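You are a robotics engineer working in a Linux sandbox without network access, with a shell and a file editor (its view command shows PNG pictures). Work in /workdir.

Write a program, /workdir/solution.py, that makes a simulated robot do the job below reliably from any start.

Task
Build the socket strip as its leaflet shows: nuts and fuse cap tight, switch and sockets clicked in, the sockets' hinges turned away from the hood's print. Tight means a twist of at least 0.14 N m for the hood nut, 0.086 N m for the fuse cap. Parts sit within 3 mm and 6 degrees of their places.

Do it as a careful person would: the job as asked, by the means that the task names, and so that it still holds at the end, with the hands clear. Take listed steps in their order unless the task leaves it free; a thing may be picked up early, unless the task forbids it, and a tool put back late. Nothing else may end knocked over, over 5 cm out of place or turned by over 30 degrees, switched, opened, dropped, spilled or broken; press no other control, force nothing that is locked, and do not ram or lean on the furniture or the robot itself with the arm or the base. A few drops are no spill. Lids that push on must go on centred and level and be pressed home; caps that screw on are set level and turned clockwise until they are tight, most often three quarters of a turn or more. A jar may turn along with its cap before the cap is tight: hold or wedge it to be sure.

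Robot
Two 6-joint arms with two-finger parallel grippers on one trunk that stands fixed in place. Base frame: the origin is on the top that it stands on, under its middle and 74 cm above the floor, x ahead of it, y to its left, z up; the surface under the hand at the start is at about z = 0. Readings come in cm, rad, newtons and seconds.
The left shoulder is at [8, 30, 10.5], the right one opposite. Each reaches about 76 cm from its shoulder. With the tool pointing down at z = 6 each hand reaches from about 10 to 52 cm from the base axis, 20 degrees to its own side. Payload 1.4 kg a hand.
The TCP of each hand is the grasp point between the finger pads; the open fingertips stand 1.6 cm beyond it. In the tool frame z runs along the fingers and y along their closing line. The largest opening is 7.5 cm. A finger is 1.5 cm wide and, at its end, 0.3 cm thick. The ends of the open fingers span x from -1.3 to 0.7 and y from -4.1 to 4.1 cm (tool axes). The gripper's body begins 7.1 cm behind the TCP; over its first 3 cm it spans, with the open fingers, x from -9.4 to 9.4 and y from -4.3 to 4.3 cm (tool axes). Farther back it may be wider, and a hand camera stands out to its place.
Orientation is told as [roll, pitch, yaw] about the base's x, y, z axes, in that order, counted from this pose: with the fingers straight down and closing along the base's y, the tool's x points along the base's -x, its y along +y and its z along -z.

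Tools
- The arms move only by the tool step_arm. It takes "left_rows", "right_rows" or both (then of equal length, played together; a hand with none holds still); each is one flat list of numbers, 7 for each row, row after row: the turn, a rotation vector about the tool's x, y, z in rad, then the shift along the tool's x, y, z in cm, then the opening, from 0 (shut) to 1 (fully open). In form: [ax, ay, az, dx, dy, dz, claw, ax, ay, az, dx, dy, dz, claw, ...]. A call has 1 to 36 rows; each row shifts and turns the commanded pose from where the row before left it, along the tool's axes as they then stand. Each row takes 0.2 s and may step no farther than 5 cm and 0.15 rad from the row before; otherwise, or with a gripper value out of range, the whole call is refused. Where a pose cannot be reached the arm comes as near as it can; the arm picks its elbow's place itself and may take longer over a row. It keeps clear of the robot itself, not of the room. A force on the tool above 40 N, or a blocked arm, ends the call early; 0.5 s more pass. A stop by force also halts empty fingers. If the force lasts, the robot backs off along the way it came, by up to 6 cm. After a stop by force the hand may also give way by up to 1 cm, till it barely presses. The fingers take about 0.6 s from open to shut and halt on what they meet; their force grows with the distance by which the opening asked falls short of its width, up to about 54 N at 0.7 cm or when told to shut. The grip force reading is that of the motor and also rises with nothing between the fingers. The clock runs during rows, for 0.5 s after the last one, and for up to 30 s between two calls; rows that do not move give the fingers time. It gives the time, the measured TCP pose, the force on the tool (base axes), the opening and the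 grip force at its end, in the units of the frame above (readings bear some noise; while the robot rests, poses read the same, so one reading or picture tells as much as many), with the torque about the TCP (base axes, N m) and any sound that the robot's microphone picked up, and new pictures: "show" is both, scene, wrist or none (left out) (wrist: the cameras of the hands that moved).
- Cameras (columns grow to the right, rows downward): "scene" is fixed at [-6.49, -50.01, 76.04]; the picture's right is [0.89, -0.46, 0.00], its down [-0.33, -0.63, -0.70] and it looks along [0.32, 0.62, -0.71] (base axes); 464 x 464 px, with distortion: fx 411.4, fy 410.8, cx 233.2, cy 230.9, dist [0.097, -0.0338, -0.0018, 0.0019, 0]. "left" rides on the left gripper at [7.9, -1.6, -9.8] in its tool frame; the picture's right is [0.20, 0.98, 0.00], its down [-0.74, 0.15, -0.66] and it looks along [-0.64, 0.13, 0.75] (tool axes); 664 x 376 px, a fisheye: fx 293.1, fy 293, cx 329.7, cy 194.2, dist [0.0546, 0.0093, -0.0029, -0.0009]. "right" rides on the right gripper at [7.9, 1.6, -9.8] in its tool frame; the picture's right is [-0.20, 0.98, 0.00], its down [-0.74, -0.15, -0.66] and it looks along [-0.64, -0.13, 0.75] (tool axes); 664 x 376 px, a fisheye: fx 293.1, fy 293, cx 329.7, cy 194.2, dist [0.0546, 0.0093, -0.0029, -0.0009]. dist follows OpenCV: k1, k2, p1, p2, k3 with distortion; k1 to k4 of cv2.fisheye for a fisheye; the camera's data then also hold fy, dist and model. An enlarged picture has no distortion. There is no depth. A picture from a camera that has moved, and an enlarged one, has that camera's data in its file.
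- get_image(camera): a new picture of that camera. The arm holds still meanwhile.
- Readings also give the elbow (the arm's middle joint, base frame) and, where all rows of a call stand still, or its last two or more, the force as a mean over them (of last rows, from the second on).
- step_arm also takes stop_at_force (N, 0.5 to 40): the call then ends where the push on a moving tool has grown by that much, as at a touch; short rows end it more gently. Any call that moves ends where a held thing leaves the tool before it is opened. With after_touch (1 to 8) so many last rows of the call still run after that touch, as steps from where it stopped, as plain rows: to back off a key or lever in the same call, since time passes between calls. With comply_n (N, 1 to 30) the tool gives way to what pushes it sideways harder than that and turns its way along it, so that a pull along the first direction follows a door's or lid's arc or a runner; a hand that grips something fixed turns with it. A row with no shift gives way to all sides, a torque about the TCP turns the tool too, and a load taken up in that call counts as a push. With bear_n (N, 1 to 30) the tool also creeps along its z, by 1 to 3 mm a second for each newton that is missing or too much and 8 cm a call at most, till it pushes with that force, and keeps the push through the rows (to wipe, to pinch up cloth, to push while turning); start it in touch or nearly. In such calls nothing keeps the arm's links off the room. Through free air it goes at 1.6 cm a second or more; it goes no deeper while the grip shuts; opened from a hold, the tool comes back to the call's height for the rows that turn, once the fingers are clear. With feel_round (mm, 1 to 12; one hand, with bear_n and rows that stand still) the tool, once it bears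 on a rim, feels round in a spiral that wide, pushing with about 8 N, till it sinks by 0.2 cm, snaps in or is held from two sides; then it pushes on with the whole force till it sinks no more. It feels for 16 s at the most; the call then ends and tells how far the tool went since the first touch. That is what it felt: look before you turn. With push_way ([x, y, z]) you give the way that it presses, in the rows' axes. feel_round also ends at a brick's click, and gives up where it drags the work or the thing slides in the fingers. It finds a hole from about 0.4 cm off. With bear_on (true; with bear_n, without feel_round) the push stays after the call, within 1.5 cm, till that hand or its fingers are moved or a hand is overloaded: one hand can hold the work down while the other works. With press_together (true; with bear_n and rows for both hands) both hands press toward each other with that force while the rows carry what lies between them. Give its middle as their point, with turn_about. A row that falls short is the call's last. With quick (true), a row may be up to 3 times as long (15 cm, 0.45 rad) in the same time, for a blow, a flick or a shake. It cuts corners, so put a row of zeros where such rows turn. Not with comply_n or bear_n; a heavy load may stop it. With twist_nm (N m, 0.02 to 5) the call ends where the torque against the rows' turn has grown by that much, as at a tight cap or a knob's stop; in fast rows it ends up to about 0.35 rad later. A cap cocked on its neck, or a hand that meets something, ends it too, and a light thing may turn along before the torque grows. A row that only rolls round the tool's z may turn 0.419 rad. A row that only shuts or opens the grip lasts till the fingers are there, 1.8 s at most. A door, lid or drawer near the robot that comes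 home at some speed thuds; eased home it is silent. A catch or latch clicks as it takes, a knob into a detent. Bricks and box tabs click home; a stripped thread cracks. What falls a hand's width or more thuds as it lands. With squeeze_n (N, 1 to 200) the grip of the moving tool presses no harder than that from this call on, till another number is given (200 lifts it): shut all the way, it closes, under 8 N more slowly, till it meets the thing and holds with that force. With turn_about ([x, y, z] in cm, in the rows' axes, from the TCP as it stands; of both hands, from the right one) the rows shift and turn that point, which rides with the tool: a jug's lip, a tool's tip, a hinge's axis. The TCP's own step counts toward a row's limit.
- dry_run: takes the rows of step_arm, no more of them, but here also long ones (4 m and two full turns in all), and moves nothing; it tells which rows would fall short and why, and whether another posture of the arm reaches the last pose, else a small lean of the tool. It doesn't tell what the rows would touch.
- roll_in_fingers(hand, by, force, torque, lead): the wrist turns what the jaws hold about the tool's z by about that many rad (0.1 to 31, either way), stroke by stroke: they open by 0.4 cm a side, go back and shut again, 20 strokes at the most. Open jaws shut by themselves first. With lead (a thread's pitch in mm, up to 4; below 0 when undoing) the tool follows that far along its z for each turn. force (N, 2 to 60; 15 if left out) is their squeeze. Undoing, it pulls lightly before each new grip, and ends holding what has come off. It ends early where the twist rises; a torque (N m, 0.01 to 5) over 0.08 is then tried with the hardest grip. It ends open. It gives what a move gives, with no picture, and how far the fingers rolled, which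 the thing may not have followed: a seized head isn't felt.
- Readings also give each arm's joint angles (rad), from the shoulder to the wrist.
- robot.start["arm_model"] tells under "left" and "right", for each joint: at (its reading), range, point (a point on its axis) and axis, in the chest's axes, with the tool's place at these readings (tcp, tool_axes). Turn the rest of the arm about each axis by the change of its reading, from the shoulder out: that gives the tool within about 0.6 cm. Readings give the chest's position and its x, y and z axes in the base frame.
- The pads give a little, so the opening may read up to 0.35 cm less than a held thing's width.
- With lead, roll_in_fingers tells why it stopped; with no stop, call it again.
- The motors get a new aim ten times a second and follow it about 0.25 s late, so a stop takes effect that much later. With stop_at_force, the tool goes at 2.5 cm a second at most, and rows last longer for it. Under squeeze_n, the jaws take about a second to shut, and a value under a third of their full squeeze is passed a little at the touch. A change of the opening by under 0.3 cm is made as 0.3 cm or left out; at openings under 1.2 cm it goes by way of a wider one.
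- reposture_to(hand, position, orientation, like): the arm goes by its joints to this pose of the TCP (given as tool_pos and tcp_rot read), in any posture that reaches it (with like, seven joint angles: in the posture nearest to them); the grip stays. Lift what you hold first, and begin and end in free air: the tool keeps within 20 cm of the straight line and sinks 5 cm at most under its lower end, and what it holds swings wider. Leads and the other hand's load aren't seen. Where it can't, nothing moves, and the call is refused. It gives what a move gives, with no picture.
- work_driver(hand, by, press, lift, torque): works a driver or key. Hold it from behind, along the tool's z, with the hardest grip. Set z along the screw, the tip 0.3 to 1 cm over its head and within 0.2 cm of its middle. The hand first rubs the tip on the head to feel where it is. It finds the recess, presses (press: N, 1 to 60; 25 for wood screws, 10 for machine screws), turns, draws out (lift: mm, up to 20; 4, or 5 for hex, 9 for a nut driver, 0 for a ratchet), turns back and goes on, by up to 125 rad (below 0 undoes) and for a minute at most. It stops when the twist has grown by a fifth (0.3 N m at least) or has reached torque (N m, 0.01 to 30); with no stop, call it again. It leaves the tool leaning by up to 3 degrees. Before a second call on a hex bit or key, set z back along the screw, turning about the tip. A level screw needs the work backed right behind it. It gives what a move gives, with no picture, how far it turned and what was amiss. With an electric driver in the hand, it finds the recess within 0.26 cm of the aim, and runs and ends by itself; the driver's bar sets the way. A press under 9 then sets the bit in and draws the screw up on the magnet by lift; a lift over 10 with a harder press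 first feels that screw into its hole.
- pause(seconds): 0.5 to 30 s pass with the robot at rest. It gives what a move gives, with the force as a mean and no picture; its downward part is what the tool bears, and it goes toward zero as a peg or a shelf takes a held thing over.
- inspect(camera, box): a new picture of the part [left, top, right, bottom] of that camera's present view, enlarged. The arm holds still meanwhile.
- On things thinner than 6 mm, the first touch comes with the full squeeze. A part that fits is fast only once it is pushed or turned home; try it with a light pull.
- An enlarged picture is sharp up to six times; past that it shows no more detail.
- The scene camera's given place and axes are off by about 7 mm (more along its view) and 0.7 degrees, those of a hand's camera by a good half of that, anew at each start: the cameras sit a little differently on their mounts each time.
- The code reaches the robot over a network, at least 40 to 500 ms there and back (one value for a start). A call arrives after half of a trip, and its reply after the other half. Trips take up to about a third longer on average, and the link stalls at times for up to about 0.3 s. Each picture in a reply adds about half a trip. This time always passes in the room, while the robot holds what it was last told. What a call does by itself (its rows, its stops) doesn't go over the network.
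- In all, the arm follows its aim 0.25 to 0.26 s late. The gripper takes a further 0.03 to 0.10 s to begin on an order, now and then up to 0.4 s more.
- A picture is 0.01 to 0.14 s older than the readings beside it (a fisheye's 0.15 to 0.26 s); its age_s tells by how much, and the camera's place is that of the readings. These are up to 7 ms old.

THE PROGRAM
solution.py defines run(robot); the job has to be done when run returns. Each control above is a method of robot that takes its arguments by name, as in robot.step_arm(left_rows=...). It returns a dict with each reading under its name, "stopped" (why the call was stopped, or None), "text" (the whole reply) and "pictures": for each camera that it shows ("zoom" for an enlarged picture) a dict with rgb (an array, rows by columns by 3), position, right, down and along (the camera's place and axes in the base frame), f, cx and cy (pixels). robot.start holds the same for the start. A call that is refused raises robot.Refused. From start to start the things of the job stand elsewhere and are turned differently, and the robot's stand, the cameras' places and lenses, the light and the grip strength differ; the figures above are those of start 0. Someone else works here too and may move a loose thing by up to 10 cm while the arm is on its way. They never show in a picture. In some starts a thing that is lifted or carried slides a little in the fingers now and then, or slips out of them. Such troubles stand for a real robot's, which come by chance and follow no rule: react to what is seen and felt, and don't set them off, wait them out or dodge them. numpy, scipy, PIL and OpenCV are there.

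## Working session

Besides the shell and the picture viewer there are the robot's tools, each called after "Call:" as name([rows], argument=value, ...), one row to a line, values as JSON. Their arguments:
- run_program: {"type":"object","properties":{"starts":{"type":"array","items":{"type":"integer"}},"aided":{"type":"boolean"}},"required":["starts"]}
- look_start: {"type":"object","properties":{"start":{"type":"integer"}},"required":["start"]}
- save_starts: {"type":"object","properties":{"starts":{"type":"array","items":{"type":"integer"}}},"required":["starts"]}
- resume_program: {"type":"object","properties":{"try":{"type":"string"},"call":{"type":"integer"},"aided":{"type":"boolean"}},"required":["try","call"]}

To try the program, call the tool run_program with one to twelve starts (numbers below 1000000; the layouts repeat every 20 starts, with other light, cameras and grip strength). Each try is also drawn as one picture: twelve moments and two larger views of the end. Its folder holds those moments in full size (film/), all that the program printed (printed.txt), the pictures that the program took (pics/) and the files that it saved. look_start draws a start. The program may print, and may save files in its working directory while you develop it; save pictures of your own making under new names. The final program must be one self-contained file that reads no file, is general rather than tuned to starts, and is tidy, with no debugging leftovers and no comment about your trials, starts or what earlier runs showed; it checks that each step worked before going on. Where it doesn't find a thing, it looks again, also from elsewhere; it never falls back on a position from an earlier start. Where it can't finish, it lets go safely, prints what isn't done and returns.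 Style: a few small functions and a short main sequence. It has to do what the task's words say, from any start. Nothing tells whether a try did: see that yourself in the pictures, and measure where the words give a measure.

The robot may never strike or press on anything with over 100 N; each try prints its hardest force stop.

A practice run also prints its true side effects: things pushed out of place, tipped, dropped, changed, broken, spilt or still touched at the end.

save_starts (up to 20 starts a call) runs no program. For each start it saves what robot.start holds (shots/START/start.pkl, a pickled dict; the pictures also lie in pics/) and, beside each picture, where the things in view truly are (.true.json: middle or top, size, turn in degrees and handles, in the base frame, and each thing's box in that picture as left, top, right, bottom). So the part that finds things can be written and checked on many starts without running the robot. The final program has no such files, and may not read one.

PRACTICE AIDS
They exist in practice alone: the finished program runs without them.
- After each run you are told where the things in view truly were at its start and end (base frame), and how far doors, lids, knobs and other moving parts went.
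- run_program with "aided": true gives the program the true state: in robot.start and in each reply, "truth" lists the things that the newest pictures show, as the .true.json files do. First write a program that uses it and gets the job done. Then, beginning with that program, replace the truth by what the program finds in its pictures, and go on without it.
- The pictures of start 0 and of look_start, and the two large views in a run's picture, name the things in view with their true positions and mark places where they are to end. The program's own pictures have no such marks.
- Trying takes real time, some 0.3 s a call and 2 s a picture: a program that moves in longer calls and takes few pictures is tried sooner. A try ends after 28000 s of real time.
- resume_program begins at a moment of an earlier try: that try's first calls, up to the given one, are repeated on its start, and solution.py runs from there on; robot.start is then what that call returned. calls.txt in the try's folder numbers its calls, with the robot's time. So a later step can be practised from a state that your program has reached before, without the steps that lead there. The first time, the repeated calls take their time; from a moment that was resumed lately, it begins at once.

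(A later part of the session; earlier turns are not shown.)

```bash
cd /workdir && cat src/m_fit.py src/n_fasten.py
```

```text
# ---------------------------------------------------------------- bringing parts into their seats

# Heights over the seat at which a part first meets it and at which it comes to rest, and the spacing of trial spots.
# A part with a square foot goes in with one corner first: that corner, its dips in degrees and how far inside it starts.
Fitting = namedtuple("Fitting", "entry rest spacing corner dips insets", defaults=[(0, 0)] * 3)
FITS = {
    "bar": Fitting(0.58, 0, 0),
    "gland": Fitting(1.8, 0, 0.06, (0.13, 1.29), (12, 8), (0.14, 0.25)),
    "block": Fitting(0.5, 0.1, 0.06, (0.9, 1.9), (10, 5), (0.25, 0.25)),
    "hood": Fitting(1.9, 0, 0.1),
    "nut": Fitting(1.7, 0.6, 0.06),
    "fuse": Fitting(2.63, 1.6, 0.035),
    "cap": Fitting(0.76, 0.55, 0.035),
    "switch": Fitting(1.78, 0.7, 0.06, (0.98, 1.39), (8, 6), (0.25, 0.25)),
    "socket": Fitting(1.33, 0.2, 0.035),
}


def seat_picture(scene, arm, part):
    return arm.picture(apply(scene.strip.frame @ part.seat, (0, 0, 0.5 + FITS[part.kind].entry)),
                       min(max(part.radius + 2, 6), 12))


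def look_at_seat(scene, arm, part, least=FAINT):
    """A picture of a part's seat, and where that is."""
    picture = seat_picture(scene, arm, part)
    scene.calibration.forget(scene.strip, 0.4, 2)
    strip = scene.measure(picture, scene.strip, least)
    if strip.quality < least:
        raise Failure("the strip is not where it was")
    return picture, strip.frame @ part.seat


def sight(scene, arm, least=FAINT):
    """Look at the load and the strip together; returns where the load's seat is."""
    picture, goal = look_at_seat(scene, arm, arm.load, least)
    if not measure_load(scene, picture, 0.1, 0.7):
        look_at_load(scene, arm)
    return goal


def seating(scene, arm, part, heights):
    """Look for a part that was let go at these heights over its seat; returns the seat and its pose from there."""
    picture, goal = look_at_seat(scene, arm, part)
    spread = leeway([0.23, 0.2, 0.23], 3) if part.symmetry else leeway([0.05, 0.05, 0.23], 1)
    fit = best(scene.match(picture, Body(part.shape, goal @ shift(z=z)), spread) for z in heights)
    if fit.quality < FAIR:
        part.frame, part.entered = flat(goal), False
        raise Failure(f"the {part.name} is not to be seen at its seat")
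    part.frame = fit.frame
    return goal, inv(goal) @ fit.frame


def trace(arm, goal, tool, places, step=0.1, size=1.2):
    """Shake the tool along a line of places; they are shifts of its pose in the goal's frame."""
    places = np.array(places, float)
    way = [np.linspace(a, b, 2 + int(norm(b - a) / step))[1:] for a, b in zip(places, places[1:])]
    arm.play(shaking([arm.solve(goal @ shift(*place) @ tool) for place in np.vstack(way)], size, size))


def approach(scene, arm):
    """Carry the load to its seat. A socket's pins need more height; the hood stays aside, as it would hide the strip."""
    part = arm.load
    over = shift(z=FITS[part.kind].entry + (1.8 if part.kind == "socket" else 1)) @ scene.strip.frame @ part.seat @ inv(arm.grip)
    if part.kind == "hood":
        side = scene.strip.frame[:3, 1] * np.sign(scene.strip.frame[:3, 1] @ (arm.chain.foot - over[:3, 3]))
        over = raised(arm, shift(*8 * side) @ over, 6.7)
    travel(arm, over)


def hover(scene, arm):
    """Bring the load over its seat; returns where that is. In doubt, the strip is looked for from higher up."""
    approach(scene, arm)
    try:
        goal = sight(scene, arm, GOOD)
    except Failure:
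        search(scene, scene.strip)
        approach(scene, arm)
        goal = sight(scene, arm)
    if arm.load.kind == "hood":
        move(arm, raised(arm, goal @ inv(arm.grip), 6.4))
        trace(arm, goal, inv(arm.grip), [(0, 0, 6), (0, 0, FITS["hood"].entry + 0.5)], 0.3)
    return goal


def is_fast(scene, arm):
    """Pull lightly at the load and set it back; returns whether the strip came along with it."""
    def height():
        picture = seat_picture(scene, arm, arm.load)
        strip = scene.match(picture, scene.strip.body, leeway([0.2, 0.2, 0.35], [2, 2, 1]))
        return (inv(strip.frame) @ picture.tool @ arm.grip)[2, 3]
    before, start = height(), arm.tool
    ease_up(arm, 0.9)
    gained = height() - before
    arm.play(shaking(straight(arm, arm.tool, shift(z=-0.1) @ start, 0.25), 1.2, 0.8))
    return gained < 0.3


def offset(arm, goal):
    """Where the load is from its goal."""
    return (inv(goal) @ arm.tool @ arm.grip)[:3, 3]


def level_way(top, bottom):
    return [shift(z=z) for z in [top] * 4 + list(np.linspace(top, bottom, max(8, int((top - bottom) / 0.17))))]


def corner_way(fit, sides):
    """Poses over the seat: a corner dips in, slides into the mouth's corner, and the part comes upright."""
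    keys = np.array([(-1, 0.35, 1), (-1, -0.3, 1), (0.5, -0.35, 1), (0.6, -0.65, 0), (0.3, -0.75, 0)])
    corner, insets, dips = np.multiply(sides, [fit.corner, fit.insets, fit.dips])
    way = []
    for share in [0] * 5 + list(np.linspace(0, 4, 30)):
        inset, z, dip = (np.interp(share, range(5), column) for column in keys.T)
        way.append(shift(*corner + inset * insets, fit.entry + z) @ spin(-dip * dips[1], dip * dips[0]) @ shift(*-corner))
    return way


def corner_ways(scene, arm, goal):
    """The ways in with a corner first for which the hand has room, the best first."""
    part, fit = arm.load, FITS[arm.load.kind]
    ways = [corner_way(fit, sides) for sides in itertools.product((1, -1), repeat=2)]
    costs = [risk(scene, arm, part, goal @ shift(z=0.15) @ way[12] @ inv(arm.grip), arm.width) for way in ways]
    upright = level_way(fit.entry + 0.4, fit.entry - 0.75)
    return [ways[index] for index in np.argsort(costs) if costs[index] < np.inf] or [upright]


def peck(arm, goal, spot, way):
    """Follow a way down on a spot of the goal with the load; returns where it has got to."""
    arm.play(shaking([arm.solve(goal @ shift(*spot) @ frame @ inv(arm.grip)) for frame in way], 1.8, 1.3))
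    return offset(arm, goal)


def spiral(count, spacing):
    return spacing * np.sqrt(count) * np.array([np.cos(2.4 * count), np.sin(2.4 * count)])


def sunk(fit):
    """How far below its first touch a part is surely in the mouth of its seat."""
    return min(0.6 * (fit.entry - fit.rest), 0.33)


def tip_in(scene, arm, goal):
    """Get a square foot into the mouth of its seat, one corner first; returns where the seat is."""
    fit, ways = FITS[arm.load.kind], corner_ways(scene, arm, goal)
    for tries in range(8):
        peck(arm, goal, spiral(tries // 2, fit.spacing), ways[tries % len(ways)])
        goal = sight(scene, arm)
        if offset(arm, goal)[2] < fit.entry - sunk(fit):
            return goal
    raise Failure(f"the {arm.load.name} does not enter its seat")


def tap_round(arm, goal, spots, drop):
    """Tap spot after spot with the load; returns whether it went down by the drop into the mouth of its seat."""
    fit, bias = FITS[arm.load.kind], np.zeros(2)
    for tries, spot in enumerate(spots):
        top = max(offset(arm, goal)[2], fit.entry + 0.4)
        *landed, height = peck(arm, goal, spot - bias, level_way(top, fit.entry - max(drop + 0.45, 0.75)))
        if height < fit.entry - drop:
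            return True
        bias += np.clip(landed - spot, -0.2, 0.2) / (tries + 1.5)
    return False


def sight_in_touch(scene, arm):
    """Where the seat is, seen with the load on its rim; that height corrects the distance, which is seen poorly."""
    goal = sight(scene, arm)
    ray, error = (arm.tool @ arm.mount - arm.tool @ arm.grip)[:3, 3], offset(arm, goal)[2] - FITS[arm.load.kind].entry
    return shift(*ray / ray[2] * error * (abs(error) < 0.45)) @ goal


def tap_in(scene, arm, goal):
    """Get the load into the mouth of its seat; returns where that is.

    The cap drops so little that it first touches beside the mouth, to have a height to compare with."""
    kind, fit = arm.load.kind, FITS[arm.load.kind]
    if kind != "hood" and tap_round(arm, goal, [np.array([0.2 * (kind == "cap"), 0])], 0.53):
        return goal
    for turn in range(3 if kind == "hood" else 6):
        if kind == "hood":
            goal, spots = hover(scene, arm) if turn else goal, [spiral(max(count - 1, 0), fit.spacing) for count in range(8)]
        else:
            goal, spots = sight_in_touch(scene, arm), [spiral(6 * turn + count, fit.spacing * count / 5) for count in range(6)]
        if tap_round(arm, goal, spots, sunk(fit)):
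            return goal
    raise Failure(f"the {arm.load.name} does not enter its seat")


def sink(arm, goal):
    """Work the load down from the mouth of its seat; returns whether it got to where it comes to rest."""
    fit, misses = FITS[arm.load.kind], 0
    place = offset(arm, goal)
    while place[2] > fit.rest + 0.2 and misses < 10:
        way = level_way(place[2] + 0.3 * (misses > 0), max(place[2] - 0.7, fit.rest - 0.4))
        reached = peck(arm, goal, place[:2] + spiral(misses, fit.spacing), way)
        place, misses = (reached, 0) if reached[2] < max(place[2] - 0.25, fit.rest + 0.2) else (place, misses + 1)
    return not misses


def insert(scene, arm):
    """Bring the load from wherever it is into its seat; returns whether it went all the way down."""
    goal = (tip_in if any(FITS[arm.load.kind].dips) else tap_in)(scene, arm, hover(scene, arm))
    return arm.load.kind == "cap" or sink(arm, goal)
# ---------------------------------------------------------------- the ways in which parts are fitted

TWIST = 0.2  # N m at which a nut or the cap is left
SNAP_FORCES = (37, 41, 45)


def sweep(arm, goal, tool, x):
    """Push a bar from side to side between the open fingers, so that its ends pass over their slots."""
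    set_fingers(arm, 1.0)
    trace(arm, goal, tool, [(x, y, 0) for y in (0, 0.6, -0.6, 0.6, 0)], 0.12)


def nudge(arm, goal, tool, push):
    """Draw a bar along by the push with a light grip, and sweep it."""
    x = (inv(goal) @ arm.tool)[0, 3] - tool[0, 3]
    set_fingers(arm, 0, squeeze_n=6)
    trace(arm, goal, tool, [(x, 0, 0), (x + push, 0, 0)], 0.08)
    sweep(arm, goal, tool, x + push - 0.15 * np.sign(push))


def bar_rest(scene, arm, part, goal, tool):
    """Look at a bar from where both its ends show; returns its seat, its pose from there and which ends are up."""
    ease_up(arm, 1.4)
    arm.opening = 3.5
    move(arm, goal @ shift(z=1.6) @ tool @ shift(1.5))
    picture, goal = look_at_seat(scene, arm, part)
    fits, lift = {}, FITS["bar"].entry
    for low, high in itertools.product((0, 1), repeat=2):
        frame = goal @ shift(z=lift * (low + high) / 2) @ pose(turn=(0, lift * (low - high) / (2 * part.high[0]), 0))
        fits[low, high] = scene.match(picture, Body(part.shape, frame), leeway([0.23, 0.15, 0.05], [2, 0.25, 1]))
    ends = max(fits, key=lambda ends: fits[ends].quality)
    if fits[ends].quality < FAIR:
        part.frame = flat(goal)
        raise Failure(f"the {part.name} is not to be seen at its seat")
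    part.frame = fits[ends].frame
    return goal, inv(goal) @ part.frame, ends


def lay_bar(scene, arm, part):
    """Set a bar on its slots and nudge it till its own weight drops it in, one end after the other."""
    goal, near = hover(scene, arm), np.sign(arm.grip[0, 0])
    held = inv(arm.grip)
    tool = pointing((held[0, 3], 0, 0.85 + FINGERTIP), heading(held @ DOWN))
    x, touch = -0.3 * near, held[2, 3] + FITS["bar"].entry - tool[2, 3]
    trace(arm, goal, tool, [(x, 0, touch + 1), (x, 0, touch + 0.4), (x, 0, touch - 0.1)], 0.07, 1.6)
    arm.load, part.frame = None, goal
    sweep(arm, goal, tool, x)
    push = 0.8 * near
    for _ in range(8):
        nudge(arm, goal, tool, push)
        goal, off, (low, high) = bar_rest(scene, arm, part, goal, tool)
        if not low and not high and norm(off[:2, 3]) < 0.2:
            return ease_up(arm, 1)
        push = 0.55 * (low - high) - off[0, 3] if low != high else -0.4 * np.sign(off[0, 3]) - off[0, 3]
        arm.opening = 1.3
        trace(arm, goal, tool, [(0, off[1, 3], z) for z in (1.6, 1, 0)], 0.15)
    raise Failure(f"the {part.name} does not drop into its slots")


def check_home(scene, arm, part, height):
    _, off = seating(scene, arm, part, [0, 0.5])
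    if norm(off[:2, 3]) > 0.3 or off[2, 3] > height:
        raise Failure(f"the {part.name} has not gone home")


def set_in(scene, arm, part):
    """Fit a part that its own weight takes home."""
    insert(scene, arm)
    let_go(arm)
    check_home(scene, arm, part, 0.3)


def set_hood(scene, arm, part):
    if not (insert(scene, arm) or insert(scene, arm)):
        raise Failure("the hood does not go down")
    scene.strip.frame = flat(arm.tool @ arm.grip @ inv(part.seat))
    let_go(arm)


def start_in(scene, arm, part):
    """Leave the part in its seat to be fastened, unless it is there from an earlier attempt."""
    if not part.entered:
        insert(scene, arm)
        let_go(arm)
        part.entered = True


def come_over(arm, tool):
    if norm((arm.tool - tool)[:2, 3]) > 2:
        travel(arm, tool)


def drop_fuse(scene, arm, part):
    start_in(scene, arm, part)
    part.shape = fuse_shape(side=(70, 70, 70), top=(128, 128, 128))
    come_over(arm, scene.strip.frame @ part.seat @ shift(z=2.5) @ inv(arm.grip))
    check_home(scene, arm, part, 0.6)


def stroke(arm, point, width, yaws):
    """Grip a knob at the point and turn it through the yaws, pressing down so that the strip cannot turn along.

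    Returns after how many degrees the twist rose, if it did."""
    now = np.mean(yaws) + wrap(heading(arm.tool @ DOWN) - np.mean(yaws))
    back = np.linspace(now, yaws[0], 2 + int(abs(now - yaws[0]) / 8))
    arm.play([arm.solve(pointing(point, yaw)) for yaw in back] + shaking([arm.solve(pointing(point, yaws[0]))] * 5, 1.8, 0.6))
    set_fingers(arm, 0, squeeze_n=HARDEST)
    if abs(arm.width + 0.1 - width) > 0.4:
        raise Failure("the fingers missed the knob")
    route = [pushing(arm, arm.solve(pointing(point, yaw)), 22) for yaw in yaws]
    arm.play(route[:1] * 2)
    stopped = not arm.play(route, twist_nm=TWIST)
    arm.play([arm.read])
    set_fingers(arm, width + 1.2)
    return abs(wrap(yaws[0] - heading(arm.tool @ DOWN))) if stopped else np.inf


def screw_on(scene, arm, part):
    """Fit a nut or the cap: it is tight when it is down and the twist rises again at once in a slow stroke."""
    width, stopped = HOLDS[part.kind][0].width, False
    start_in(scene, arm, part)
    arm.opening = width + 1.2
    over = apply(scene.strip.frame @ part.seat, (0, 0, 2.6 + FINGERTIP))
    come_over(arm, pointing(over, yaw_span(arm, over)[1]))
    for count in range(24):
        if stopped or count % 4 == 0:
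            goal, off = seating(scene, arm, part, [0, 0.4])
            point = apply(goal, (0, 0, 0.7 + FINGERTIP))
            first, *_, last = yaw_span(arm, point)
        slowly = stopped and (off[2, 3] < 0.3 or count > 5)
        yaws = np.arange(50, -50, -3) + (first + last) / 2 if slowly else np.arange(first, last, -7.5)
        turned = stroke(arm, point, width, yaws)
        if slowly and turned < 30:
            return ease_up(arm, 2)
        stopped = turned < np.inf
    raise Failure(f"the {part.name} does not get tight")


def snap(scene, arm):
    """Press the load home till it holds against a light pull."""
    for force in SNAP_FORCES:
        press(arm, force)
        if is_fast(scene, arm):
            return let_go(arm)
    raise Failure(f"the {arm.load.name} does not click in")


def snap_socket(scene, arm, _):
    insert(scene, arm)
    set_fingers(arm, 0, squeeze_n=HARDEST)
    snap(scene, arm)


def snap_switch(scene, arm, part):
    """The switch is carried by its rim, but pressed home by its top, with the fingertips on the rim."""
    tool = tool_for(Hold((0, 0, 2.1), heading(inv(arm.grip) @ DOWN), 2.4))
    start_in(scene, arm, part)
    arm.opening = 4
    come_over(arm, scene.strip.frame @ part.seat @ shift(z=1.5) @ tool)
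    goal, off = seating(scene, arm, part, [0.1, 0.6])
    grasp(arm, goal @ shift(z=max(off[2, 3], 0)) @ tool, 2.4, HARDEST)
    arm.load, arm.grip = part, inv(arm.tool) @ part.frame
    snap(scene, arm)


FITTERS = {"bar": lay_bar, "gland": set_in, "block": set_in, "hood": set_hood, "nut": screw_on, "fuse": drop_fuse,
           "cap": screw_on, "switch": snap_switch, "socket": snap_socket}
```

```bash
cd /workdir && cat src/f_parts.py src/h_scene.py src/c_shapes.py
```

```text
# ---------------------------------------------------------------- the parts and where they are


class Part:
    """A part of the kit. It is at frame; seat is its place on the strip, and it looks the same each symmetry degrees."""

    def __init__(self, kind, shape, symmetry, seat=None, name=None):
        self.kind, self.name, self.shape, self.symmetry, self.seat = kind, name or kind, shape, symmetry, seat
        self.low, self.high = shape.points.min(0), shape.points.max(0)
        self.centre, self.radius = (self.low + self.high) / 2, norm(shape.points[:, :2], axis=1).max()
        self.is_long = self.radius > 4
        self.frame, self.entered = None, False

    @property
    def body(self):
        return Body(self.shape, self.frame)

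    @property
    def middle(self):
        return apply(self.frame, self.centre)

    def ends(self, frame):
        return apply(frame, [(x, 0, self.high[2] / 2) for x in (self.low[0], self.high[0])])

    def is_near(self, frame, distance, degrees):
        turn, period = heading(inv(self.frame) @ frame), self.symmetry or 1
        return norm((frame - self.frame)[:2, 3]) < distance and abs((turn + period / 2) % period - period / 2) < degrees


def kit():
    """The parts in the order in which the leaflet puts them on the base."""
    bars = [Part("bar", bar_shape(colour), 180, shift(4.2, y, 0.3), f"{name} bar") for name, (y, colour) in LANES.items()]
    return [*bars,
            Part("gland", gland_shape(), 360, shift(-15, 0, 0.3)),
            Part("block", block_shape(), 180, shift(SWITCH_X, 0, 0.3)),
            Part("hood", hood_shape(), 360, shift(z=0.3)),
            *(Part("nut", nut_shape(), 0, shift(x, 0, 4.1)) for x in STUDS),
            Part("fuse", fuse_shape(), 0, shift(TUBE, 0, 2.4)),
            Part("cap", cap_shape(), 0, shift(TUBE, 0, 4.27)),
            Part("switch", switch_shape(), 360, shift(SWITCH_X, 0, 2.32)),
            *(Part("socket", socket_shape(), 360, shift(x, 0, 1.77)) for x in SOCKET_XS)]


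def flat(frame):
    return shift(*frame[:2, 3]) @ spin(z=heading(frame))


class Calibration:
    """A Kalman filter over the arms' errors and the places of the parts that lie on the table."""

    def __init__(self, arms, parts):
        self.arms = arms
        self.rows = {arm: slice(9 * i, 9 * i + 9) for i, arm in enumerate(arms)}
        self.rows.update({part: slice(18 + 3 * i, 21 + 3 * i) for i, part in enumerate(parts)})
        self.spread = np.zeros((18 + 3 * len(parts),) * 2)
        self.last = {arm: arm.read for arm in arms}
        for arm in arms:
            # In the posture that an arm starts in, its offsets turn the tool but hardly shift it.
            causes = np.eye(9)
            causes[6:, :6] = -arm.chain.motion(arm.read)[1][:3]
            causes *= [0.01, 0.02, 0.025, 0.06, 0.03, 0.04, 0.3, 0.2, 0.25]
            self.spread[self.rows[arm], self.rows[arm]] = causes @ causes.T
        for part in parts:
            self.forget(part)

    def forget(self, part, distance=1.0, degrees=8.0):
        rows = self.rows[part]
        self.spread[rows], self.spread[:, rows] = 0, 0
        self.spread[rows, rows] = np.diag(np.square([distance, distance, np.radians(degrees)]))

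    def doubt(self, arm):
        """By how many rad an arm's hand may be turned from where it is thought to be."""
        rates = np.c_[arm.chain.motion(arm.read)[1][3:], np.zeros((3, 3))]
        return np.sqrt(np.trace(rates @ self.spread[self.rows[arm], self.rows[arm]] @ rates.T) / 2)

    def expect(self, picture, part):
        """How the part's pose as seen changes with the filter's numbers, and that pose's covariance."""
        arm = picture.arm
        own = self.rows[arm].start + np.arange(6)
        self.spread[own, own] += 0.003 ** 2 * np.minimum(norm(picture.read - self.last[arm]), 1)
        self.last[arm] = picture.read
        motion = arm.chain.motion(picture.read + arm.error[:6])[1]
        shifts = motion[:3] + np.cross(motion[3:].T, part.frame[:3, 3] - picture.tool[:3, 3]).T
        back = part.frame[:3, :3].T
        rates = np.zeros((6, len(self.spread)))
        rates[:, self.rows[arm]] = -np.block([[back @ shifts, back], [back @ motion[3:], np.zeros((3, 3))]])
        rates[[0, 1, 5], self.rows[part]] = np.eye(3)
        length, width, _ = part.high - part.low
        ray = np.r_[apply(inv(part.frame), picture.eye) * 0.05 / width, 0, 0, 0]
        flaws = np.outer(ray, ray) + leeway(0.06, 0.2 + 3 / np.array([width, length, length]))
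        return rates, rates @ self.spread @ rates.T + flaws

    def learn(self, picture, part, fit):
        rates, spread = self.expect(picture, part)
        gain = self.spread @ rates.T @ inv(spread)
        change = gain @ twist(inv(part.frame) @ fit.frame)
        self.spread -= gain @ (spread - inv(fit.info)) @ gain.T
        for thing, rows in self.rows.items():
            if thing in self.arms:
                thing.error = thing.error + change[rows]
            elif thing.frame is not None:
                thing.frame = thing.frame @ pose([*change[rows][:2], 0], [0, 0, change[rows][2]])
        picture.update()


def find_fingers(picture):
    """Correct the place of a hand's camera by where the fingers show in its picture."""
    fits = []
    for depth in np.linspace(-1.5, 1.5, 7):
        fingers = Body(picture.fingers.shape, shift(*depth * picture.frame[:3, 2]) @ picture.tool)
        frame = slide(picture, fingers, [], 1.3)
        fits.append(refine(picture, fingers._replace(frame=frame), [], frame, leeway(0.6, 0.3), (20, 12, 6, 3)))
    if best(fits).quality > GOOD:
        picture.arm.mount = inv(best(fits).frame) @ picture.frame
    return best(fits).quality > GOOD
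# ---------------------------------------------------------------- what is known of the workplace


class Scene:
    """The arms and the parts. Parts that are seated become one shape with the strip."""

    def __init__(self, robot):
        self.robot = robot
        self.arms = [Arm(robot, hand) for hand in ("left", "right")]
        self.arms[0].partner, self.arms[1].partner = self.arms[::-1]
        self.strip, self.holder = Part("base", base_shape(), 360), Part("holder", holder_shape(), 90)
        self.kit = kit()
        self.fuse = next(part for part in self.kit if part.kind == "fuse")
        self.parts = [self.strip, self.holder, *self.kit]
        self.calibration = Calibration(self.arms, self.parts)
        self.seated, self.spots = [], []
        self.set_workplace(None)

    def set_workplace(self, frame):
        """Note where the leaflet stands, and with it all else that is fixed."""
        self.workplace, self.fixtures = frame, []
        for shapes, place in ((mount_shapes(), shift()), (workplace_shapes(), frame)):
            for shape in shapes if place is not None else []:
                self.fixtures.append(Part("fixture", shape, 360))
                self.fixtures[-1].frame = place

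    def make_room(self, part):
        """The leaflet's foot cannot be where a part has been seen to stand."""
        x, y, _ = apply(inv(self.workplace) @ part.frame, part.shape.points).T
        self.set_workplace(self.workplace @ shift(np.clip(x[abs(y) < 21].max(initial=-1) + 0.1, 0, 1)))

    def lying(self, but=None):
        """The parts that are known to be on the table."""
        held = [arm.load for arm in self.arms]
        return [part for part in self.parts if part.frame is not None and part is not but and part not in held]

    def obstacles(self, but):
        return self.lying(but) + self.fixtures

    def seat(self, part):
        self.seated.append(part)
        part.frame = None
        solids = [moved(each.seat, solid) for each in self.seated for solid in each.shape.solids]
        self.strip.shape = Shape(solids + base_shape().solids)
        if part.kind == "hood":
            self.strip.name = "strip"

    def around(self, picture, body):
        """The bodies that may hide a body in the picture, or show behind it."""
        arm = picture.arm
        bodies = [part.body for part in self.lying()]
        if arm.load:
            bodies.append(Body(arm.load.shape, picture.tool @ arm.grip))
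        low, high = picture.bounds(body)
        near = [picture.fingers]
        for other in bodies:
            first, last = picture.bounds(other)
            if other.shape is not body.shape and (first < high).all() and (last > low).all():
                near.append(other)
        return near

    def match(self, picture, body, spread):
        """Fit a body whose pose has this covariance: roughly first if it may be far off."""
        others, prior, size = self.around(picture, body), body.frame, np.ptp(body.shape.points, axis=0).max()
        reach = min(2.5 * np.sqrt(np.diag(spread)[:3].max()), size / 2 + 0.3, 4)
        if reach > 0.6:
            body = body._replace(frame=slide(picture, body, others, reach))
        swing = size * np.sqrt(spread[5, 5]) * picture.f / norm(prior[:3, 3] - picture.eye)
        fit = refine(picture, body, others, prior, spread, (40, 28, 20, 12, 6, 3)[0 if size < 10 and swing > 25 else 2:])
        if size > 10:
            frame = scan(picture, body._replace(frame=fit.frame), others, 6)
            way = shift((inv(fit.frame) @ frame)[0, 3])
            if abs(way[0, 3]) > 0.1:
                fit = best([fit, refine(picture, body._replace(frame=frame), others, prior @ way, spread)])
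        return fit

    def measure(self, picture, part, least=GOOD):
        """Fit a part where it is thought to be; a good fit corrects its place and the arm's error."""
        spread, level = self.calibration.expect(picture, part)[1], np.diag([1, 1, 1, 0.15, 0.15, 1])
        # A lean must fit clearly better than none, as edges that run side by side are easily mixed up.
        fit = max((self.match(picture, part.body, each) for each in (spread, level @ spread @ level)), key=lambda fit:
                  fit.quality - 0.012 * norm(twist(inv(part.frame) @ fit.frame)[3:5] / np.sqrt(np.diag(spread)[3:5])))
        seen = inv(picture.tool) @ fit.frame
        if fit.quality > least:
            if not part.is_near(fit.frame, 0.9, 8):
                self.calibration.forget(part, 3, 10)
            self.calibration.learn(picture, part, fit)
        return fit._replace(frame=picture.tool @ seen)

    def spot(self, pictures, part, middle, reach, closely=False):
        """The best fit of a part that stands within reach of the middle; closely, in a new picture of each likely place."""
        found, others = [(0, Fit(None, 0, 0, None))], self.obstacles(but=part)
        for score, frames in likely_places(pictures, part, middle[:2], reach, others)[:3 if closely else 8]:
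            if score + SURE < max(merit for merit, _ in found) - 0.2:
                break
            if part is self.strip and self.seated:
                frames = [frame for frame in frames if abs(heading(inv(part.frame) @ frame)) <= 90]
            picture = max(pictures, key=lambda picture: clarity(picture, part, frames[0]))
            if closely:
                picture = picture.arm.picture(apply(frames[0], part.centre), part.radius + 2.5)
            doubt = np.degrees(self.calibration.doubt(picture.arm))
            spread = leeway([0.5, 0.5, 0.12 + 0.3 * doubt], [1 + doubt, 1 + doubt, 3 if part.is_long else 10])
            fit = best(self.match(picture, Body(part.shape, frame), spread) for frame in frames)
            if fit.count > 12 and not any(within(other, other.frame, apply(fit.frame, part.centre), 0) for other in others):
                found.append((score + fit.quality, fit))
        return max(found, key=lambda pair: pair[0])[1]

    def place(self, part, frame, pictures):
        """Take a part to stand at about the frame, and measure it in the pictures that show it."""
        part.frame = flat(frame)
        self.calibration.forget(part, 3, 10)
        for picture in sorted(pictures, key=lambda picture: -clarity(picture, part, part.frame))[:8]:
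            if (visibility(picture, apply(part.frame, part.shape.points)[None]) > 0.1).mean() > 0.75:
                self.measure(picture, part)
                for each in pictures:
                    each.update()
        if part is self.holder:
            self.fuse.frame = part.frame @ shift(z=0.4)
# ---------------------------------------------------------------- the shapes of the kit (cm)
# The strip's x runs from the gland's end to the sockets' end; the hood's print is on its -y side.

MAT, GREY, FLOOR = (122, 134, 124), (110, 114, 117), (90, 94, 97)
BLACK, WHITE, STEEL, DARK = (46, 46, 46), (208, 206, 197), (290, 290, 285), (52, 51, 48)
BROWN, GREEN, BLUE, NAVY = (112, 68, 42), (54, 126, 54), (50, 74, 155), (46, 58, 147)
BRASS, ORANGE, RED, YELLOW = (190, 145, 50), (225, 110, 52), (198, 46, 38), (218, 175, 38)
WOOD, GLASS, NICKEL, SHADE = (155, 118, 76), (260, 245, 215), (190, 186, 180), (10, 10, 10)

STUDS, TUBE, SWITCH_X, SOCKET_XS = (-13.0, 14.0), -9.4, -6.2, (-1.4, 4.2, 9.8)
LANES = {"brown": (-2, BROWN), "green": (0, GREEN), "blue": (2, BLUE)}


def base_shape():
    solids = [box((-16.1, 16.05), both(3.25), (0.05, 0.3), FLOOR), box((15.85, 16.15), both(3.35), (0, 0.9), GREY),
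              disc(0.7, (0.3, 5.03), BLACK, (TUBE, 0)), disc(0.36, (5.02, 5.032), SHADE, (TUBE, 0), 20)]
    for side in (-1, 1):
        solids += [box(xs, np.multiply(side, ys), zs, GREY) for xs, ys, zs in [
            (both(16.15), (3.05, 3.35), (0, 0.9)), ((-16.15, -15.85), (1.4, 3.35), (0, 0.9)),
            ((-15.38, -14.62), (1.35, 1.55), (0.3, 2.1)), ((-15.38, -15.19), (1, 1.55), (0.3, 2.1)),
            ((-14.81, -14.62), (1, 1.55), (0.3, 2.1)), ((-7.32, -5.08), (1.95, 2.12), (0.3, 0.8))]]
        solids.append(box((SWITCH_X + 0.95 * side, SWITCH_X + 1.12 * side), both(2.12), (0.3, 0.8), GREY))
    for x in STUDS:
        solids += [disc(0.6, (0.3, 3.78), GREY, (x, 0), 20),
                   lathe([(0.25, 3.78), (0.25, 5.65), (0.12, 5.8)], STEEL, (x, 0), 14)]
    for y, colour in LANES.values():
        solids.append(box((-1, 9.4), (y - 0.3, y + 0.3), (0.29, 0.303), colour))
        for end, wall, mouth in ((-3.81, -3.64, -2.4), (12.21, 12.04, 10.8)):
            solids.append(box((end, wall), (y - 0.52, y + 0.52), (0.3, 0.88), GREY))
            solids += [box((end, mouth), (y + 0.35 * side, y + 0.52 * side), (0.3, 0.88), GREY) for side in (-1, 1)]
    return Shape(solids)


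def hood_shape():
    plate = (3.6, 3.8)
    holes = [disc(0.315, plate, NICKEL, (x, 0), 16) for x in STUDS]
    holes += [disc(1.84, plate, NICKEL, (x, 0), 40) for x in SOCKET_XS]
    holes += [disc(0.75, plate, NICKEL, (TUBE, 0), 24), box((-15.8, -15.5), both(0.99), (0, 2.2), NICKEL),
              box((SWITCH_X - 1.04, SWITCH_X + 1.04), both(1.435), plate, NICKEL)]
    return Shape([box(both(15.5), both(2.7), (0.1, 3.602), (60, 62, 58)),
                  box(both(15.8), both(3), (0, 3.8), WHITE), *map(hole, holes)])


def bar_shape(colour):
    clips = [box((x - 0.38, x + 0.38), both(0.18), (1.1, 1.38), BRASS) for x in (-5.6, 0, 5.6)]
    return Shape([box(both(7.8), both(0.295), (0, 1.1), colour), box(both(7.4), both(0.05), (1.1, 1.25), BRASS), *clips])


def block_shape():
    screws = [lathe([(0.257, 1.47), (0.18, 1.49)], WHITE, (x, y), 12) for x in both(0.4) for y in (-1.21, 0, 1.21)]
    return Shape([box(both(0.893), both(1.895), (0, 1.47), ORANGE), *screws])


def gland_shape():
    turned = [disc(0.89, (0.13, 0.85), BLACK), moved(spin(z=30), disc(1.385, (0.85, 1.75), BLACK, sides=6)),
              lathe([(1.134, 1.75), (1.02, 2.37), (0.63, 2.75)], BLACK)]
    return Shape([box(both(0.13), both(1.29), (0, 2.4), BLACK),
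                  *(moved(shift(z=1.2) @ spin(y=-90), solid) for solid in turned)])


def nut_shape():
    head = lathe([(0.98, 0.23), (1.085, 0.34), (1.085, 1.14), (1.025, 1.2)], BLACK)
    return Shape([head, disc(0.5, (0, 0.23), BLACK, sides=12), disc(0.275, (1.19, 1.202), SHADE, sides=16)])


def cap_shape():
    return Shape([disc(0.97, (0, 1.6), YELLOW)])


def fuse_shape(side=NICKEL, top=DARK):
    """Its metal ends mirror what is round them."""
    pieces = [(0.305, (0.62, 2.58), GLASS), (0.318, (0, 0.62), NICKEL), (0.318, (2.58, 3.19), side), (0.318, (3.19, 3.2), top)]
    return Shape([disc(*piece, sides=16) for piece in pieces])


def holder_shape():
    return Shape([box(both(1.78), both(1.78), (0, 1.38), WOOD)])


def switch_shape():
    rocker = [Solid(np.array([(x, y, z) for x in both(0.895) for y, z in ((0, 2), (end, 2), (0, 2.42), (end, top))]), RED)
              for end, top in ((-1.2, 2.43), (1.2, 2.66))]
    return Shape([box(both(0.975), both(1.39), (0, 1.78), BLACK), box(both(1.25), both(1.65), (1.78, 2), BLACK), *rocker])


def socket_shape():
    """The lid's hinge is on the +y side."""
    corners = [disc(0.49, (2.33, 2.65), NAVY, (x, y), 12).points for x in both(2.01) for y in both(2.01)]
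    return Shape([Solid(np.vstack(corners), NAVY), disc(1.79, (1, 2.33), BLACK),
                  lathe([(2.175, 2.65), (2.175, 3.6), (1.85, 3.73)], NAVY, sides=36),
                  box(both(0.79), (2.03, 2.63), (3.27, 3.63), NAVY), box(both(0.81), (-2.68, -1.9), (3.28, 3.43), NAVY),
                  *(box((0.89 * side, 1.11 * side), (2, 2.62), (2.65, 3.57), NAVY) for side in (-1, 1)),
                  *(hole(disc(0.2, (2.33, 2.65), NAVY, (x, y), 10)) for x in both(1.9) for y in both(1.9))])


def board(x, ys, z):
    """A leaflet that leans back by 30 degrees from its lower edge."""
    return Solid(np.array([(x + dx, y, z + dz) for y in ys for dx, dz in ((0, 0), (17.3, 0), (17.3, 30))]), WHITE)


def workplace_shapes():
    """The leaflet on its foot, the middle of whose front is the origin, and what stands to the left and right."""
    solids = [box((0, 20), both(21.6), (0, 2.8), WOOD), board(0.5, both(21), 2.8),
              board(-11.3, (36.8, 80), 0), box((-38.5, -24.5), (36, 49.5), (0, 4), YELLOW),
              box((-35, -7), (-60, -35), (0, 2.5), GREY), box((0, 20), (-80, -44), (0, 9), WOOD)]
    return [Shape([solid]) for solid in solids]


def mount_shapes():
    """The robot's pole and the plates under its arms."""
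    return [Shape([disc(4.9, (0, 8), DARK, sides=12), disc(2.5, (8, 50), DARK, sides=8)]),
            *(Shape([box((2.4, 9.4), (y - 10, y + 10), (0, 0.4), DARK)]) for y in both(30))]


FINGERTIP = 1.6
FINGER = [(FINGERTIP, 0.5, -0.45, 0, 0.33), (-0.825, 0.44, -2.68, 0.055, 0.76), (-5, 0.65, -6.65, 0.39, 2.24)]


@functools.lru_cache(None)
def finger_shape(width):
    """Both fingers in the tool's frame; FINGER lists cuts as z, front x, back x, inner y and outer y."""
    return Shape([Solid(np.array([(x, side * (width / 2 + y), z) for z, front, back, inner, outer in cuts
                                  for x, y in ((front, inner), (front, outer), (back, inner), (back, inner + 0.25))]), DARK)
                  for side in (-1, 1) for cuts in (FINGER[:2], FINGER[1:])])


@functools.lru_cache(None)
def hand_shape(width):
    """The fingers with the gripper's body and camera."""
    fingers = finger_shape(width).solids
    roots = [solid.points[solid.points[:, 2] < -4] for solid in fingers]
    neck = Solid(np.vstack([*roots, box((-9.4, 1), both(4.3), [-7.1], DARK).points]), DARK)
    return Shape([*fingers, neck, box((-9.4, 10.5), both(4.3), (-12, -7.1), DARK)])
```

```bash
cd /workdir && export OMP_NUM_THREADS=1 && cat dev/brief.py dev/moves.py dev/harness.py && for s in 209 213 215 211; do echo == $s; cat runs/040_start$s/res.txt | tail -20; done
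```

```text
# python3 dev/brief.py run [from] [to]: res.txt with pecks and strokes folded
import sys,re
run=sys.argv[1]; a=int(sys.argv[2]) if sys.argv[2:] else 0; b=int(sys.argv[3]) if sys.argv[3:] else 1e9; out=[]
for l in open(f'/workdir/runs/{run}/res.txt'):
    m=re.match(r'\[(\d+) (\d+)s\] +(.*)',l); n,t,s=int(m[1]),m[2],m[3].strip()
    if not a<=n<=b or 'torque grew' in s: continue
    s=re.sub(r'base \[.*?\]',lambda m:m[0] if max(abs(float(x)) for x in m[0][6:-1].split())>.25 else '',s)
    if s.startswith('peck'): w=s.split(); s=f'{w[1]}{w[2]}:{int(w[3])}'; tag='peck'
    elif s.startswith('stroke'): s='S'+s.split('at ')[1] if 'STOP' in s else '.'; tag='stroke'
    else: tag=None
    if tag and out and out[-1][0]==tag: out[-1][1]+=' '+s
    elif s.startswith('===='): out.append([None,f'== {n} {t}s {s[16:]}'])
    else: out.append([tag,f'{n} '+(tag+' ' if tag else '')+s[:130]])
print('\n'.join(o[1] for o in out))
# python3 dev/moves.py run first last kind: each moving call with the true strip pose, the tool in the strip's frame and the part
exec(open('/workdir/dev/survey.py').read())
run,a,b,kind=sys.argv[1],int(sys.argv[2]),int(sys.argv[3]),sys.argv[4]; log=read_log(run); next(log); base=None; last=None
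for n,nm,k,r in log:
    if n>b: break
    if isinstance(r,str): continue
    for t in r.get('truth') or []:
        if t['name']=='strip base': base=t
    if n<a or nm!='step_arm': continue
    h='left' if 'left_rows' in k else 'right'; B=shift(*base['centre'][:2])@spin(z=base['yaw'])
    ps=[(apply(inv(B),t['centre']),t) for t in r.get('truth') or [] if KIND.get(t['name'])==kind]; p=apply(inv(B),r[h+'_tool_pos'])
    print(n,h[0],len(k[h+'_rows'])//7,'%.0fs'%r['t'],'B',*base['centre'][:2],base['yaw'],'T %.2f %.2f %.2f|%.0f %.0f %.0f'%(*p,*np.degrees(r[h+'_tcp_rot'])),'F %.0f %.0f %.0f'%tuple(r[h+'_ft_force']),'Tz',r[h+'_ft_torque'][2],'w',r[h+'_gripper_width'],'STOP' if r['stopped'] else '',
          *['P %.1f %.1f %.1f|%.0f'%(*q,t['yaw']) for q,t in ps if norm((q-p)[:2])<4])
# dev helpers for runs: exec after prod.py
import re,pickle,time,traceback,sys
KIND={'strip base':'base','brown bus bar':'brown bar','green bus bar':'green bar','blue bus bar':'blue bar','terminal block':'block','strip gland':'gland','strip hood':'hood','cartridge fuse':'fuse','hood nut':'nut','snap-in socket':'socket','rocker switch':'switch','fuse cap':'cap'}
def part_frame(t):
    n=KIND[t['name']]; F=shift(*t['centre'][:2])@spin(z=t['yaw'])
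    if n=='gland': F=F@spin(z=90)@shift(x=1.31)
    if n=='fuse': F=F@shift(z=.4)
    return F
def aided(scene,things):
    for t in things:
        if t['name'] in KIND:
            for p in scene.parts:
                if p.name==KIND[t['name']] and p.frame is None:
                    p.frame=part_frame(t); scene.calibration.forget(p,.3,3)
                    if p.kind=='fuse': scene.holder.frame=flat(p.frame); scene.calibration.forget(scene.holder,.3,3)
                    break
    x,y=scene.strip.frame[:2,3]
    if scene.workplace is None: scene.set_workplace(shift(49.6,6.3) if x<28 else shift(54.8,11.5 if y<17 else 21.5 if y<25 else 31.5))
    scene.spots=[(x+a,y+b,0) for b,w in((28,1),(10,-1),(-8,1),(-26,-1)) for a in(-18,-2,14)[::w]]
def _pack(r):
    r=dict(r); r['pictures']={k:dict(v,rgb=cv2.imencode('.png',v['rgb'],[16,1])[1]) for k,v in (r.get('pictures') or {}).items()}; return r
def _unpack(r):
    for v in r['pictures'].values(): v['rgb']=cv2.imdecode(v['rgb'],1)
    return r
def heard(text): return [l for l in text.split('\n') if l.strip() and not re.match(r'(t|left_[\w ]+|right_[\w ]+|chest \w+|truth|(left|right) joints allow.*):',l)]
LIMIT,FAILS=2400,8
class Abort(BaseException): pass
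class Tap:
    """wraps the robot: counts and logs calls"""
    def __init__(s,robot,first=0,quiet=False):
        s.robot=robot; s.start=robot.start; s.Refused=robot.Refused; s.n=first; s.t=s.t0=robot.start.get('t',0); s.failures=0; s.truth=None; s.quiet=quiet
        s.f=open('trace.txt','w'); s.log=open('/dev/null' if quiet else 'log.pkl','wb'); pickle.dump(_pack(robot.start),s.log)
        global TAP; TAP=s
    def __getattr__(s,name):
        f=getattr(s.robot,name)
        def call(**k):
            if s.t-s.t0>LIMIT or s.failures>FAILS: raise Abort
            try: r=f(**k)
            except s.Refused as e:
                s.n+=1; pickle.dump((s.n,name,k,str(e)),s.log); s.say('REFUSED',name,e); res('REFUSED',name,str(e)[:200]); raise
            s.truth=r.get('truth') or s.truth; s.n+=1; s.t=r.get('t',s.t)
            if not s.quiet: pickle.dump((s.n,name,k,_pack(r)),s.log); s.log.flush()
            if name not in('inspect','get_image'):
                h='left' if 'left_rows' in k or k.get('hand')=='left' else 'right'
                o={a:(len(b)//7 if 'rows' in a else b) for a,b in k.items() if a not in('position','orientation')}
                s.say(name,o,'t',r.get('t'),r.get(h+'_tool_pos'),'F',r.get(h+'_ft_force'),'w',r.get(h+'_gripper_width'),' | '.join(heard(r['text']))[:400])
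                if name=='step_arm' and (r['stopped'] and 'twist' not in r['stopped'] or 'sound' in r['text'] or 'out of reach' in r['text']): res('   !',' | '.join(heard(r['text']))[:200])
            return r
        return call
    def say(s,*a): print(f'[{s.n}]',*a,file=s.f,flush=True)
TAP=None
def res(*a):
    if TAP: print(f'[{TAP.n} {TAP.t:.0f}s]',*a,file=open('res.txt','a')); TAP.say('RES',*a)
def vec(F):
    e=twist(F); return '(%+.0f %+.0f %+.0f|%+.1f %+.1f %+.1f)'%(*e[:3]*100,*np.degrees(e[3:]))
def at(F): return 'None' if F is None else '(%.1f %.1f %.1f|%.0f)'%(*F[:3,3],heading(F))
def state(scene):
    P=scene.parts; C=scene.calibration
    return dict(start=scene.first,arms=[{k:(P.index(v) if k=='load' and v else v) for k,v in a.__dict__.items() if k not in('robot','chain','lens','partner')} for a in scene.arms],
        frames=[p.frame for p in P],seats=[p.seat for p in P],seated=[P.index(p) for p in scene.seated],spread=C.spread.copy(),last=[C.last[a] for a in scene.arms],
        station=scene.workplace,spots=scene.spots,extra={k:v for k,v in scene.__dict__.items() if isinstance(v,(int,float,np.ndarray))})
def checkpoint(scene,name=''):
    if not TAP.quiet: pickle.dump(state(scene),open(f'state{TAP.n}.pkl','wb'))
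    res('==== CHECKPOINT',name)
def restore(robot,st):
    now=robot.start; robot.start=st['start']; scene=Scene(robot); P=scene.parts
    for a,d,l in zip(scene.arms,st['arms'],st['last']):
        a.__dict__.update(d); a.load=P[d['load']] if d['load'] is not None else None; scene.calibration.last[a]=l
    for p,s in zip(P,st['seats']): p.seat=s
    for i in st['seated']:
        if P[i].kind=='fuse': P[i].shape=fuse_shape((70,70,70),(128,128,128))
        scene.seat(P[i])
    for p,f in zip(P,st['frames']): p.frame=f
    scene.calibration.spread=st['spread']; scene.set_workplace(st['station']); scene.spots=st['spots']; scene.__dict__.update(st['extra'])
    return scene
def resume(robot,run,n,quiet=False): return restore(Tap(robot,n,quiet),pickle.load(open(f'/workdir/runs/{run}/state{n}.pkl','rb')))
def hook(name,owner=None):
    def deco(g):
        f=getattr(owner,name) if owner else globals()[name]
        def w(*a,**k): return g(f,*a,**k)
        if owner: setattr(owner,name,w)
        else:
            globals()[name]=w
            for k,v in FITTERS.items():
                if v is f: FITTERS[k]=w
    return deco
@hook('__init__',Scene)
def _(f,self,robot): f(self,robot); self.first=dict(robot.start)
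DRAW=True
@hook('match',Scene)
def _(f,self,picture,body,spread):
    fit=f(self,picture,body,spread)
    if TAP and DRAW:
        name=([p.name for p in self.parts if p.shape is body.shape] or ['x'])[0]; d=twist(inv(body.frame)@fit.frame)
        TAP.say(f'  fit {name} q={fit.quality:.2f} n={fit.count} d={d[:3].round(2)} {np.degrees(d[3:]).round(1)}')
        A=picture.arm; pickle.dump(dict(n=picture.n,hand=A.hand,eye=picture.frame,tool=picture.tool,width=picture.width,name=name,prior=body.frame,spread=spread,frame=fit.frame,q=fit.quality,
            load=A.load and self.parts.index(A.load),grip=A.grip,frames=[p.frame for p in self.parts],seats=[p.seat for p in self.parts],seated=[self.parts.index(p) for p in self.seated],truth=TAP.truth,why=sys._getframe(3).f_code.co_name+'/'+sys._getframe(2).f_code.co_name),open('fits.pkl','ab'))
        b=body._replace(frame=fit.frame); picture.im=draw(picture,b,self.around(picture,b),getattr(picture,'im',None),k=1)
        cv2.imwrite(f'fit{picture.n:04d}.jpg',picture.im[...,::-1],[1,90])
    return fit
@hook('picture',Arm)
def _(f,self,*a):
    p=f(self,*a); p.n=TAP.n if TAP else 0; return p
def mute(f,*a,**k):
    global DRAW; old,DRAW=DRAW,False
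    try: return f(*a,**k)
    finally: DRAW=old
@hook('spot',Scene)
def _(f,self,pictures,part,*a,**k):
    fit=f(self,pictures,part,*a,**k) if k.get('closely') and part.symmetry==0 else mute(f,self,pictures,part,*a,**k)
    if TAP: TAP.say(f'  spot {part.name} q={fit.quality:.2f} n={fit.count}',at(fit.frame))
    return fit
@hook('place',Scene)
def _(f,self,part,*a): mute(f,self,part,*a); res('place',part.name,at(part.frame))
@hook('find_fingers')
def _(f,p):
    m=p.arm.mount; ok=f(p); res('fingers',p.arm.hand,ok,vec(inv(m)@p.arm.mount)); return ok
@hook('sight')
def _(f,scene,arm,*a):
    b0=scene.strip.frame; g=f(scene,arm,*a)
    res('  sight',vec(inv(g)@arm.tool@arm.grip),'base',(scene.strip.frame-b0)[:2,3].round(1),'w',arm.width); return g
@hook('sight_in_touch')
def _(f,scene,arm):
    g=f(scene,arm); res('  touch',vec(inv(g)@arm.tool@arm.grip)); return g
@hook('seating')
def _(f,scene,arm,part,heights):
    b0=scene.strip.frame; g,o=f(scene,arm,part,heights); res('  seating',vec(o),'base',(scene.strip.frame-b0)[:2,3].round(1)); return g,o
@hook('pick')
def _(f,scene,part,grip):
    res('pick',part.name,at(part.frame),grip.arm.hand,'cost %.1f'%grip.cost,'yaw',grip.hold.yaw,'tilt',grip.tilt,'lean',grip.lean,'to',at(grip.goal)); f(scene,part,grip)
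    res('   grip off',vec(holding(part,grip)@grip.arm.grip),'w',grip.arm.width)
@hook('reach_for')
def _(f,scene,part,grip,least):
    b=part.frame; ok=f(scene,part,grip,least)
    if not ok: res('   ELSEWHERE',part.name,at(b),'->',at(part.frame))
    return ok
@hook('find_workplace')
def _(f,scene,pics): f(scene,pics); res('workplace',at(scene.workplace))
@hook('peck')
def _(f,arm,*a):
    p=f(arm,*a); res('    peck %+.0f %+.0f %+.0f F%.0f'%(*p*100,arm.reading('ft_force')[2])); return p
@hook('stroke')
def _(f,arm,point,width,yaws):
    s=f(arm,point,width,yaws); res('    stroke %.0f..%.0f'%(yaws[0],yaws[-1]),'STOP at %.0f'%s if s<999 else ''); return s
@hook('is_fast')
def _(f,scene,arm):
    s=f(scene,arm); res('  fast',s); return s
@hook('search')
def _(f,scene,part,*a): res('SEARCH',part.name); return f(scene,part,*a)
@hook('bar_rest')
def _(f,scene,*a):
    b0=scene.strip.frame; g,o,e=f(scene,*a); res('  bar',e,vec(o),'base',(scene.strip.frame-b0)[:2,3].round(1)); return g,o,e
@hook('mount')
def _(f,scene,part): checkpoint(scene,part.name); return f(scene,part)
@hook('__init__',Failure)
def _(f,self,*a):
    f(self,*a)
    if 'too short' not in a[0] and 'rise' not in a[0]:
        res('FAILURE',*a)
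        if TAP: TAP.failures+=1
_run=run
def run(robot):
    t0=time.process_time()
    try: _run(Tap(robot))
    except Abort: print('ABORTED')
    res('END cpu %.0f'%(time.process_time()-t0))
def go_on(scene,reset=False):
    try:
        if reset: scene.arms[0].reset_aims()
        for part in scene.kit:
            if part not in scene.seated: mount(scene,part)
        print('built')
    except Failure as e: print('Stopped',e)
    except Abort: return print('ABORTED')
    withdraw(scene); res('END')
== 209
[328 774s] ==== CHECKPOINT nut
[332 780s] pick nut (11.5 23.1 0.0|0) left cost 3.3 yaw 0 tilt 0 lean 0 to (31.5 16.9 5.8|-124)
[333 781s]    ! left hand out of reach, approached as far as the arm can: row 1 (row 1: the arm would meet the robot's body; short by 1.4 cm and 0.017 rad)
[336 784s]    ! left hand out of reach, approached as far as the arm can: row 1 (row 1: the arm would meet the robot's body; short by 1.4 cm and 0.017 rad)
[339 787s]    ! left hand out of reach, approached as far as the arm can: row 1 (row 1: the arm would meet the robot's body; short by 2.2 cm and 0.017 rad)
[341 789s] FAILURE the left hand does not get to its grip
[343 794s] SEARCH strip
[346 797s] place strip (32.7 30.9 0.0|-93)
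[378 808s] FAILURE no hand can take the nut
[378 808s] SEARCH strip
[381 821s] place strip (32.8 30.7 0.0|-94)
[413 832s] FAILURE no hand can take the nut
[413 832s] SEARCH strip
[416 844s] place strip (32.8 30.7 0.0|-94)
[448 856s] FAILURE no hand can take the nut
[448 856s] SEARCH strip
[451 869s] place strip (32.8 30.7 0.0|-94)
[483 880s] FAILURE no hand can take the nut
[483 880s] FAILURE the nut could not be fitted
[483 880s] END cpu 99
== 213
[208 484s]     peck +2 +2 +37 F5
[209 487s]     peck +4 -7 +38 F4
[210 491s]     peck +17 +11 +24 F3
[211 494s]     peck +20 +8 +12 F4
[214 500s] ==== CHECKPOINT nut
[242 500s] FAILURE no hand can take the nut
[244 520s] SEARCH strip
[247 524s] place strip (31.3 32.6 0.0|-85)
[275 524s] FAILURE no hand can take the nut
[275 524s] SEARCH strip
[278 544s] place strip (31.3 32.6 0.0|-85)
[306 544s] FAILURE no hand can take the nut
[306 544s] SEARCH strip
[309 565s] place strip (31.3 32.6 0.0|-85)
[337 565s] FAILURE no hand can take the nut
[337 565s] SEARCH strip
[340 586s] place strip (31.3 32.6 0.0|-85)
[368 586s] FAILURE no hand can take the nut
[368 586s] FAILURE the nut could not be fitted
[369 607s] END cpu 86
== 215
[62 113s] place nut (43.3 -1.9 0.0|-4)
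[62 113s] SEARCH nut
[66 116s] place nut (20.4 8.2 0.0|1)
[66 116s] workplace (55.9 21.3 0.0|0)
[66 116s] ==== CHECKPOINT brown bar
[99 120s] FAILURE no hand can take the brown bar
[99 120s] SEARCH base
[102 128s] place base (32.1 19.7 0.0|-78)
[134 128s] FAILURE no hand can take the brown bar
[134 128s] SEARCH base
[137 137s] place base (32.1 19.7 0.0|-78)
[169 137s] FAILURE no hand can take the brown bar
[169 137s] SEARCH base
[172 146s] place base (32.1 19.8 0.0|-78)
[204 146s] FAILURE no hand can take the brown bar
[204 146s] SEARCH base
[207 154s] place base (32.1 19.7 0.0|-78)
[239 154s] FAILURE no hand can take the brown bar
[239 154s] FAILURE the brown bar could not be fitted
[240 163s] END cpu 41
== 211
[608 1529s] FAILURE the left fingers missed their grip
[610 1533s] SEARCH strip
[614 1545s] place strip (32.4 11.3 0.0|-85)
[616 1552s]   seating (-4 +1 +4|+0.0 -1.4 -0.1) base [-0.1  0. ]
[621 1564s] FAILURE the left fingers missed their grip
[623 1568s] SEARCH strip
[627 1574s] place strip (32.4 11.2 0.0|-85)
[629 1582s]   seating (-3 -4 +5|-0.2 -1.5 -0.7) base [-0.2  0.1]
[632 1588s]    ! left hand out of reach, approached as far as the arm can: row 5 (row 5: the arm would meet the other arm; short by 1.5 cm and 0.052 rad) | heard: snap
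[633 1588s] REFUSED reposture_to it found no way there; nothing moved
[637 1595s] SEARCH strip
[641 1601s] place strip (32.5 11.1 0.0|-85)
[643 1608s]   seating (-3 -1 -4|+0.1 -0.9 -0.6) base [-0.2  0.2]
[646 1618s] FAILURE the left hand does not get to its grip
[648 1621s] SEARCH strip
[652 1628s] place strip (32.5 11.1 0.0|-85)
[654 1634s]   seating (-3 -3 -5|-0.4 -1.1 -0.6) base [-0.2  0.1]
[657 1643s] FAILURE the left hand does not get to its grip
[657 1643s] FAILURE the switch could not be fitted
[661 1658s] END cpu 171
```

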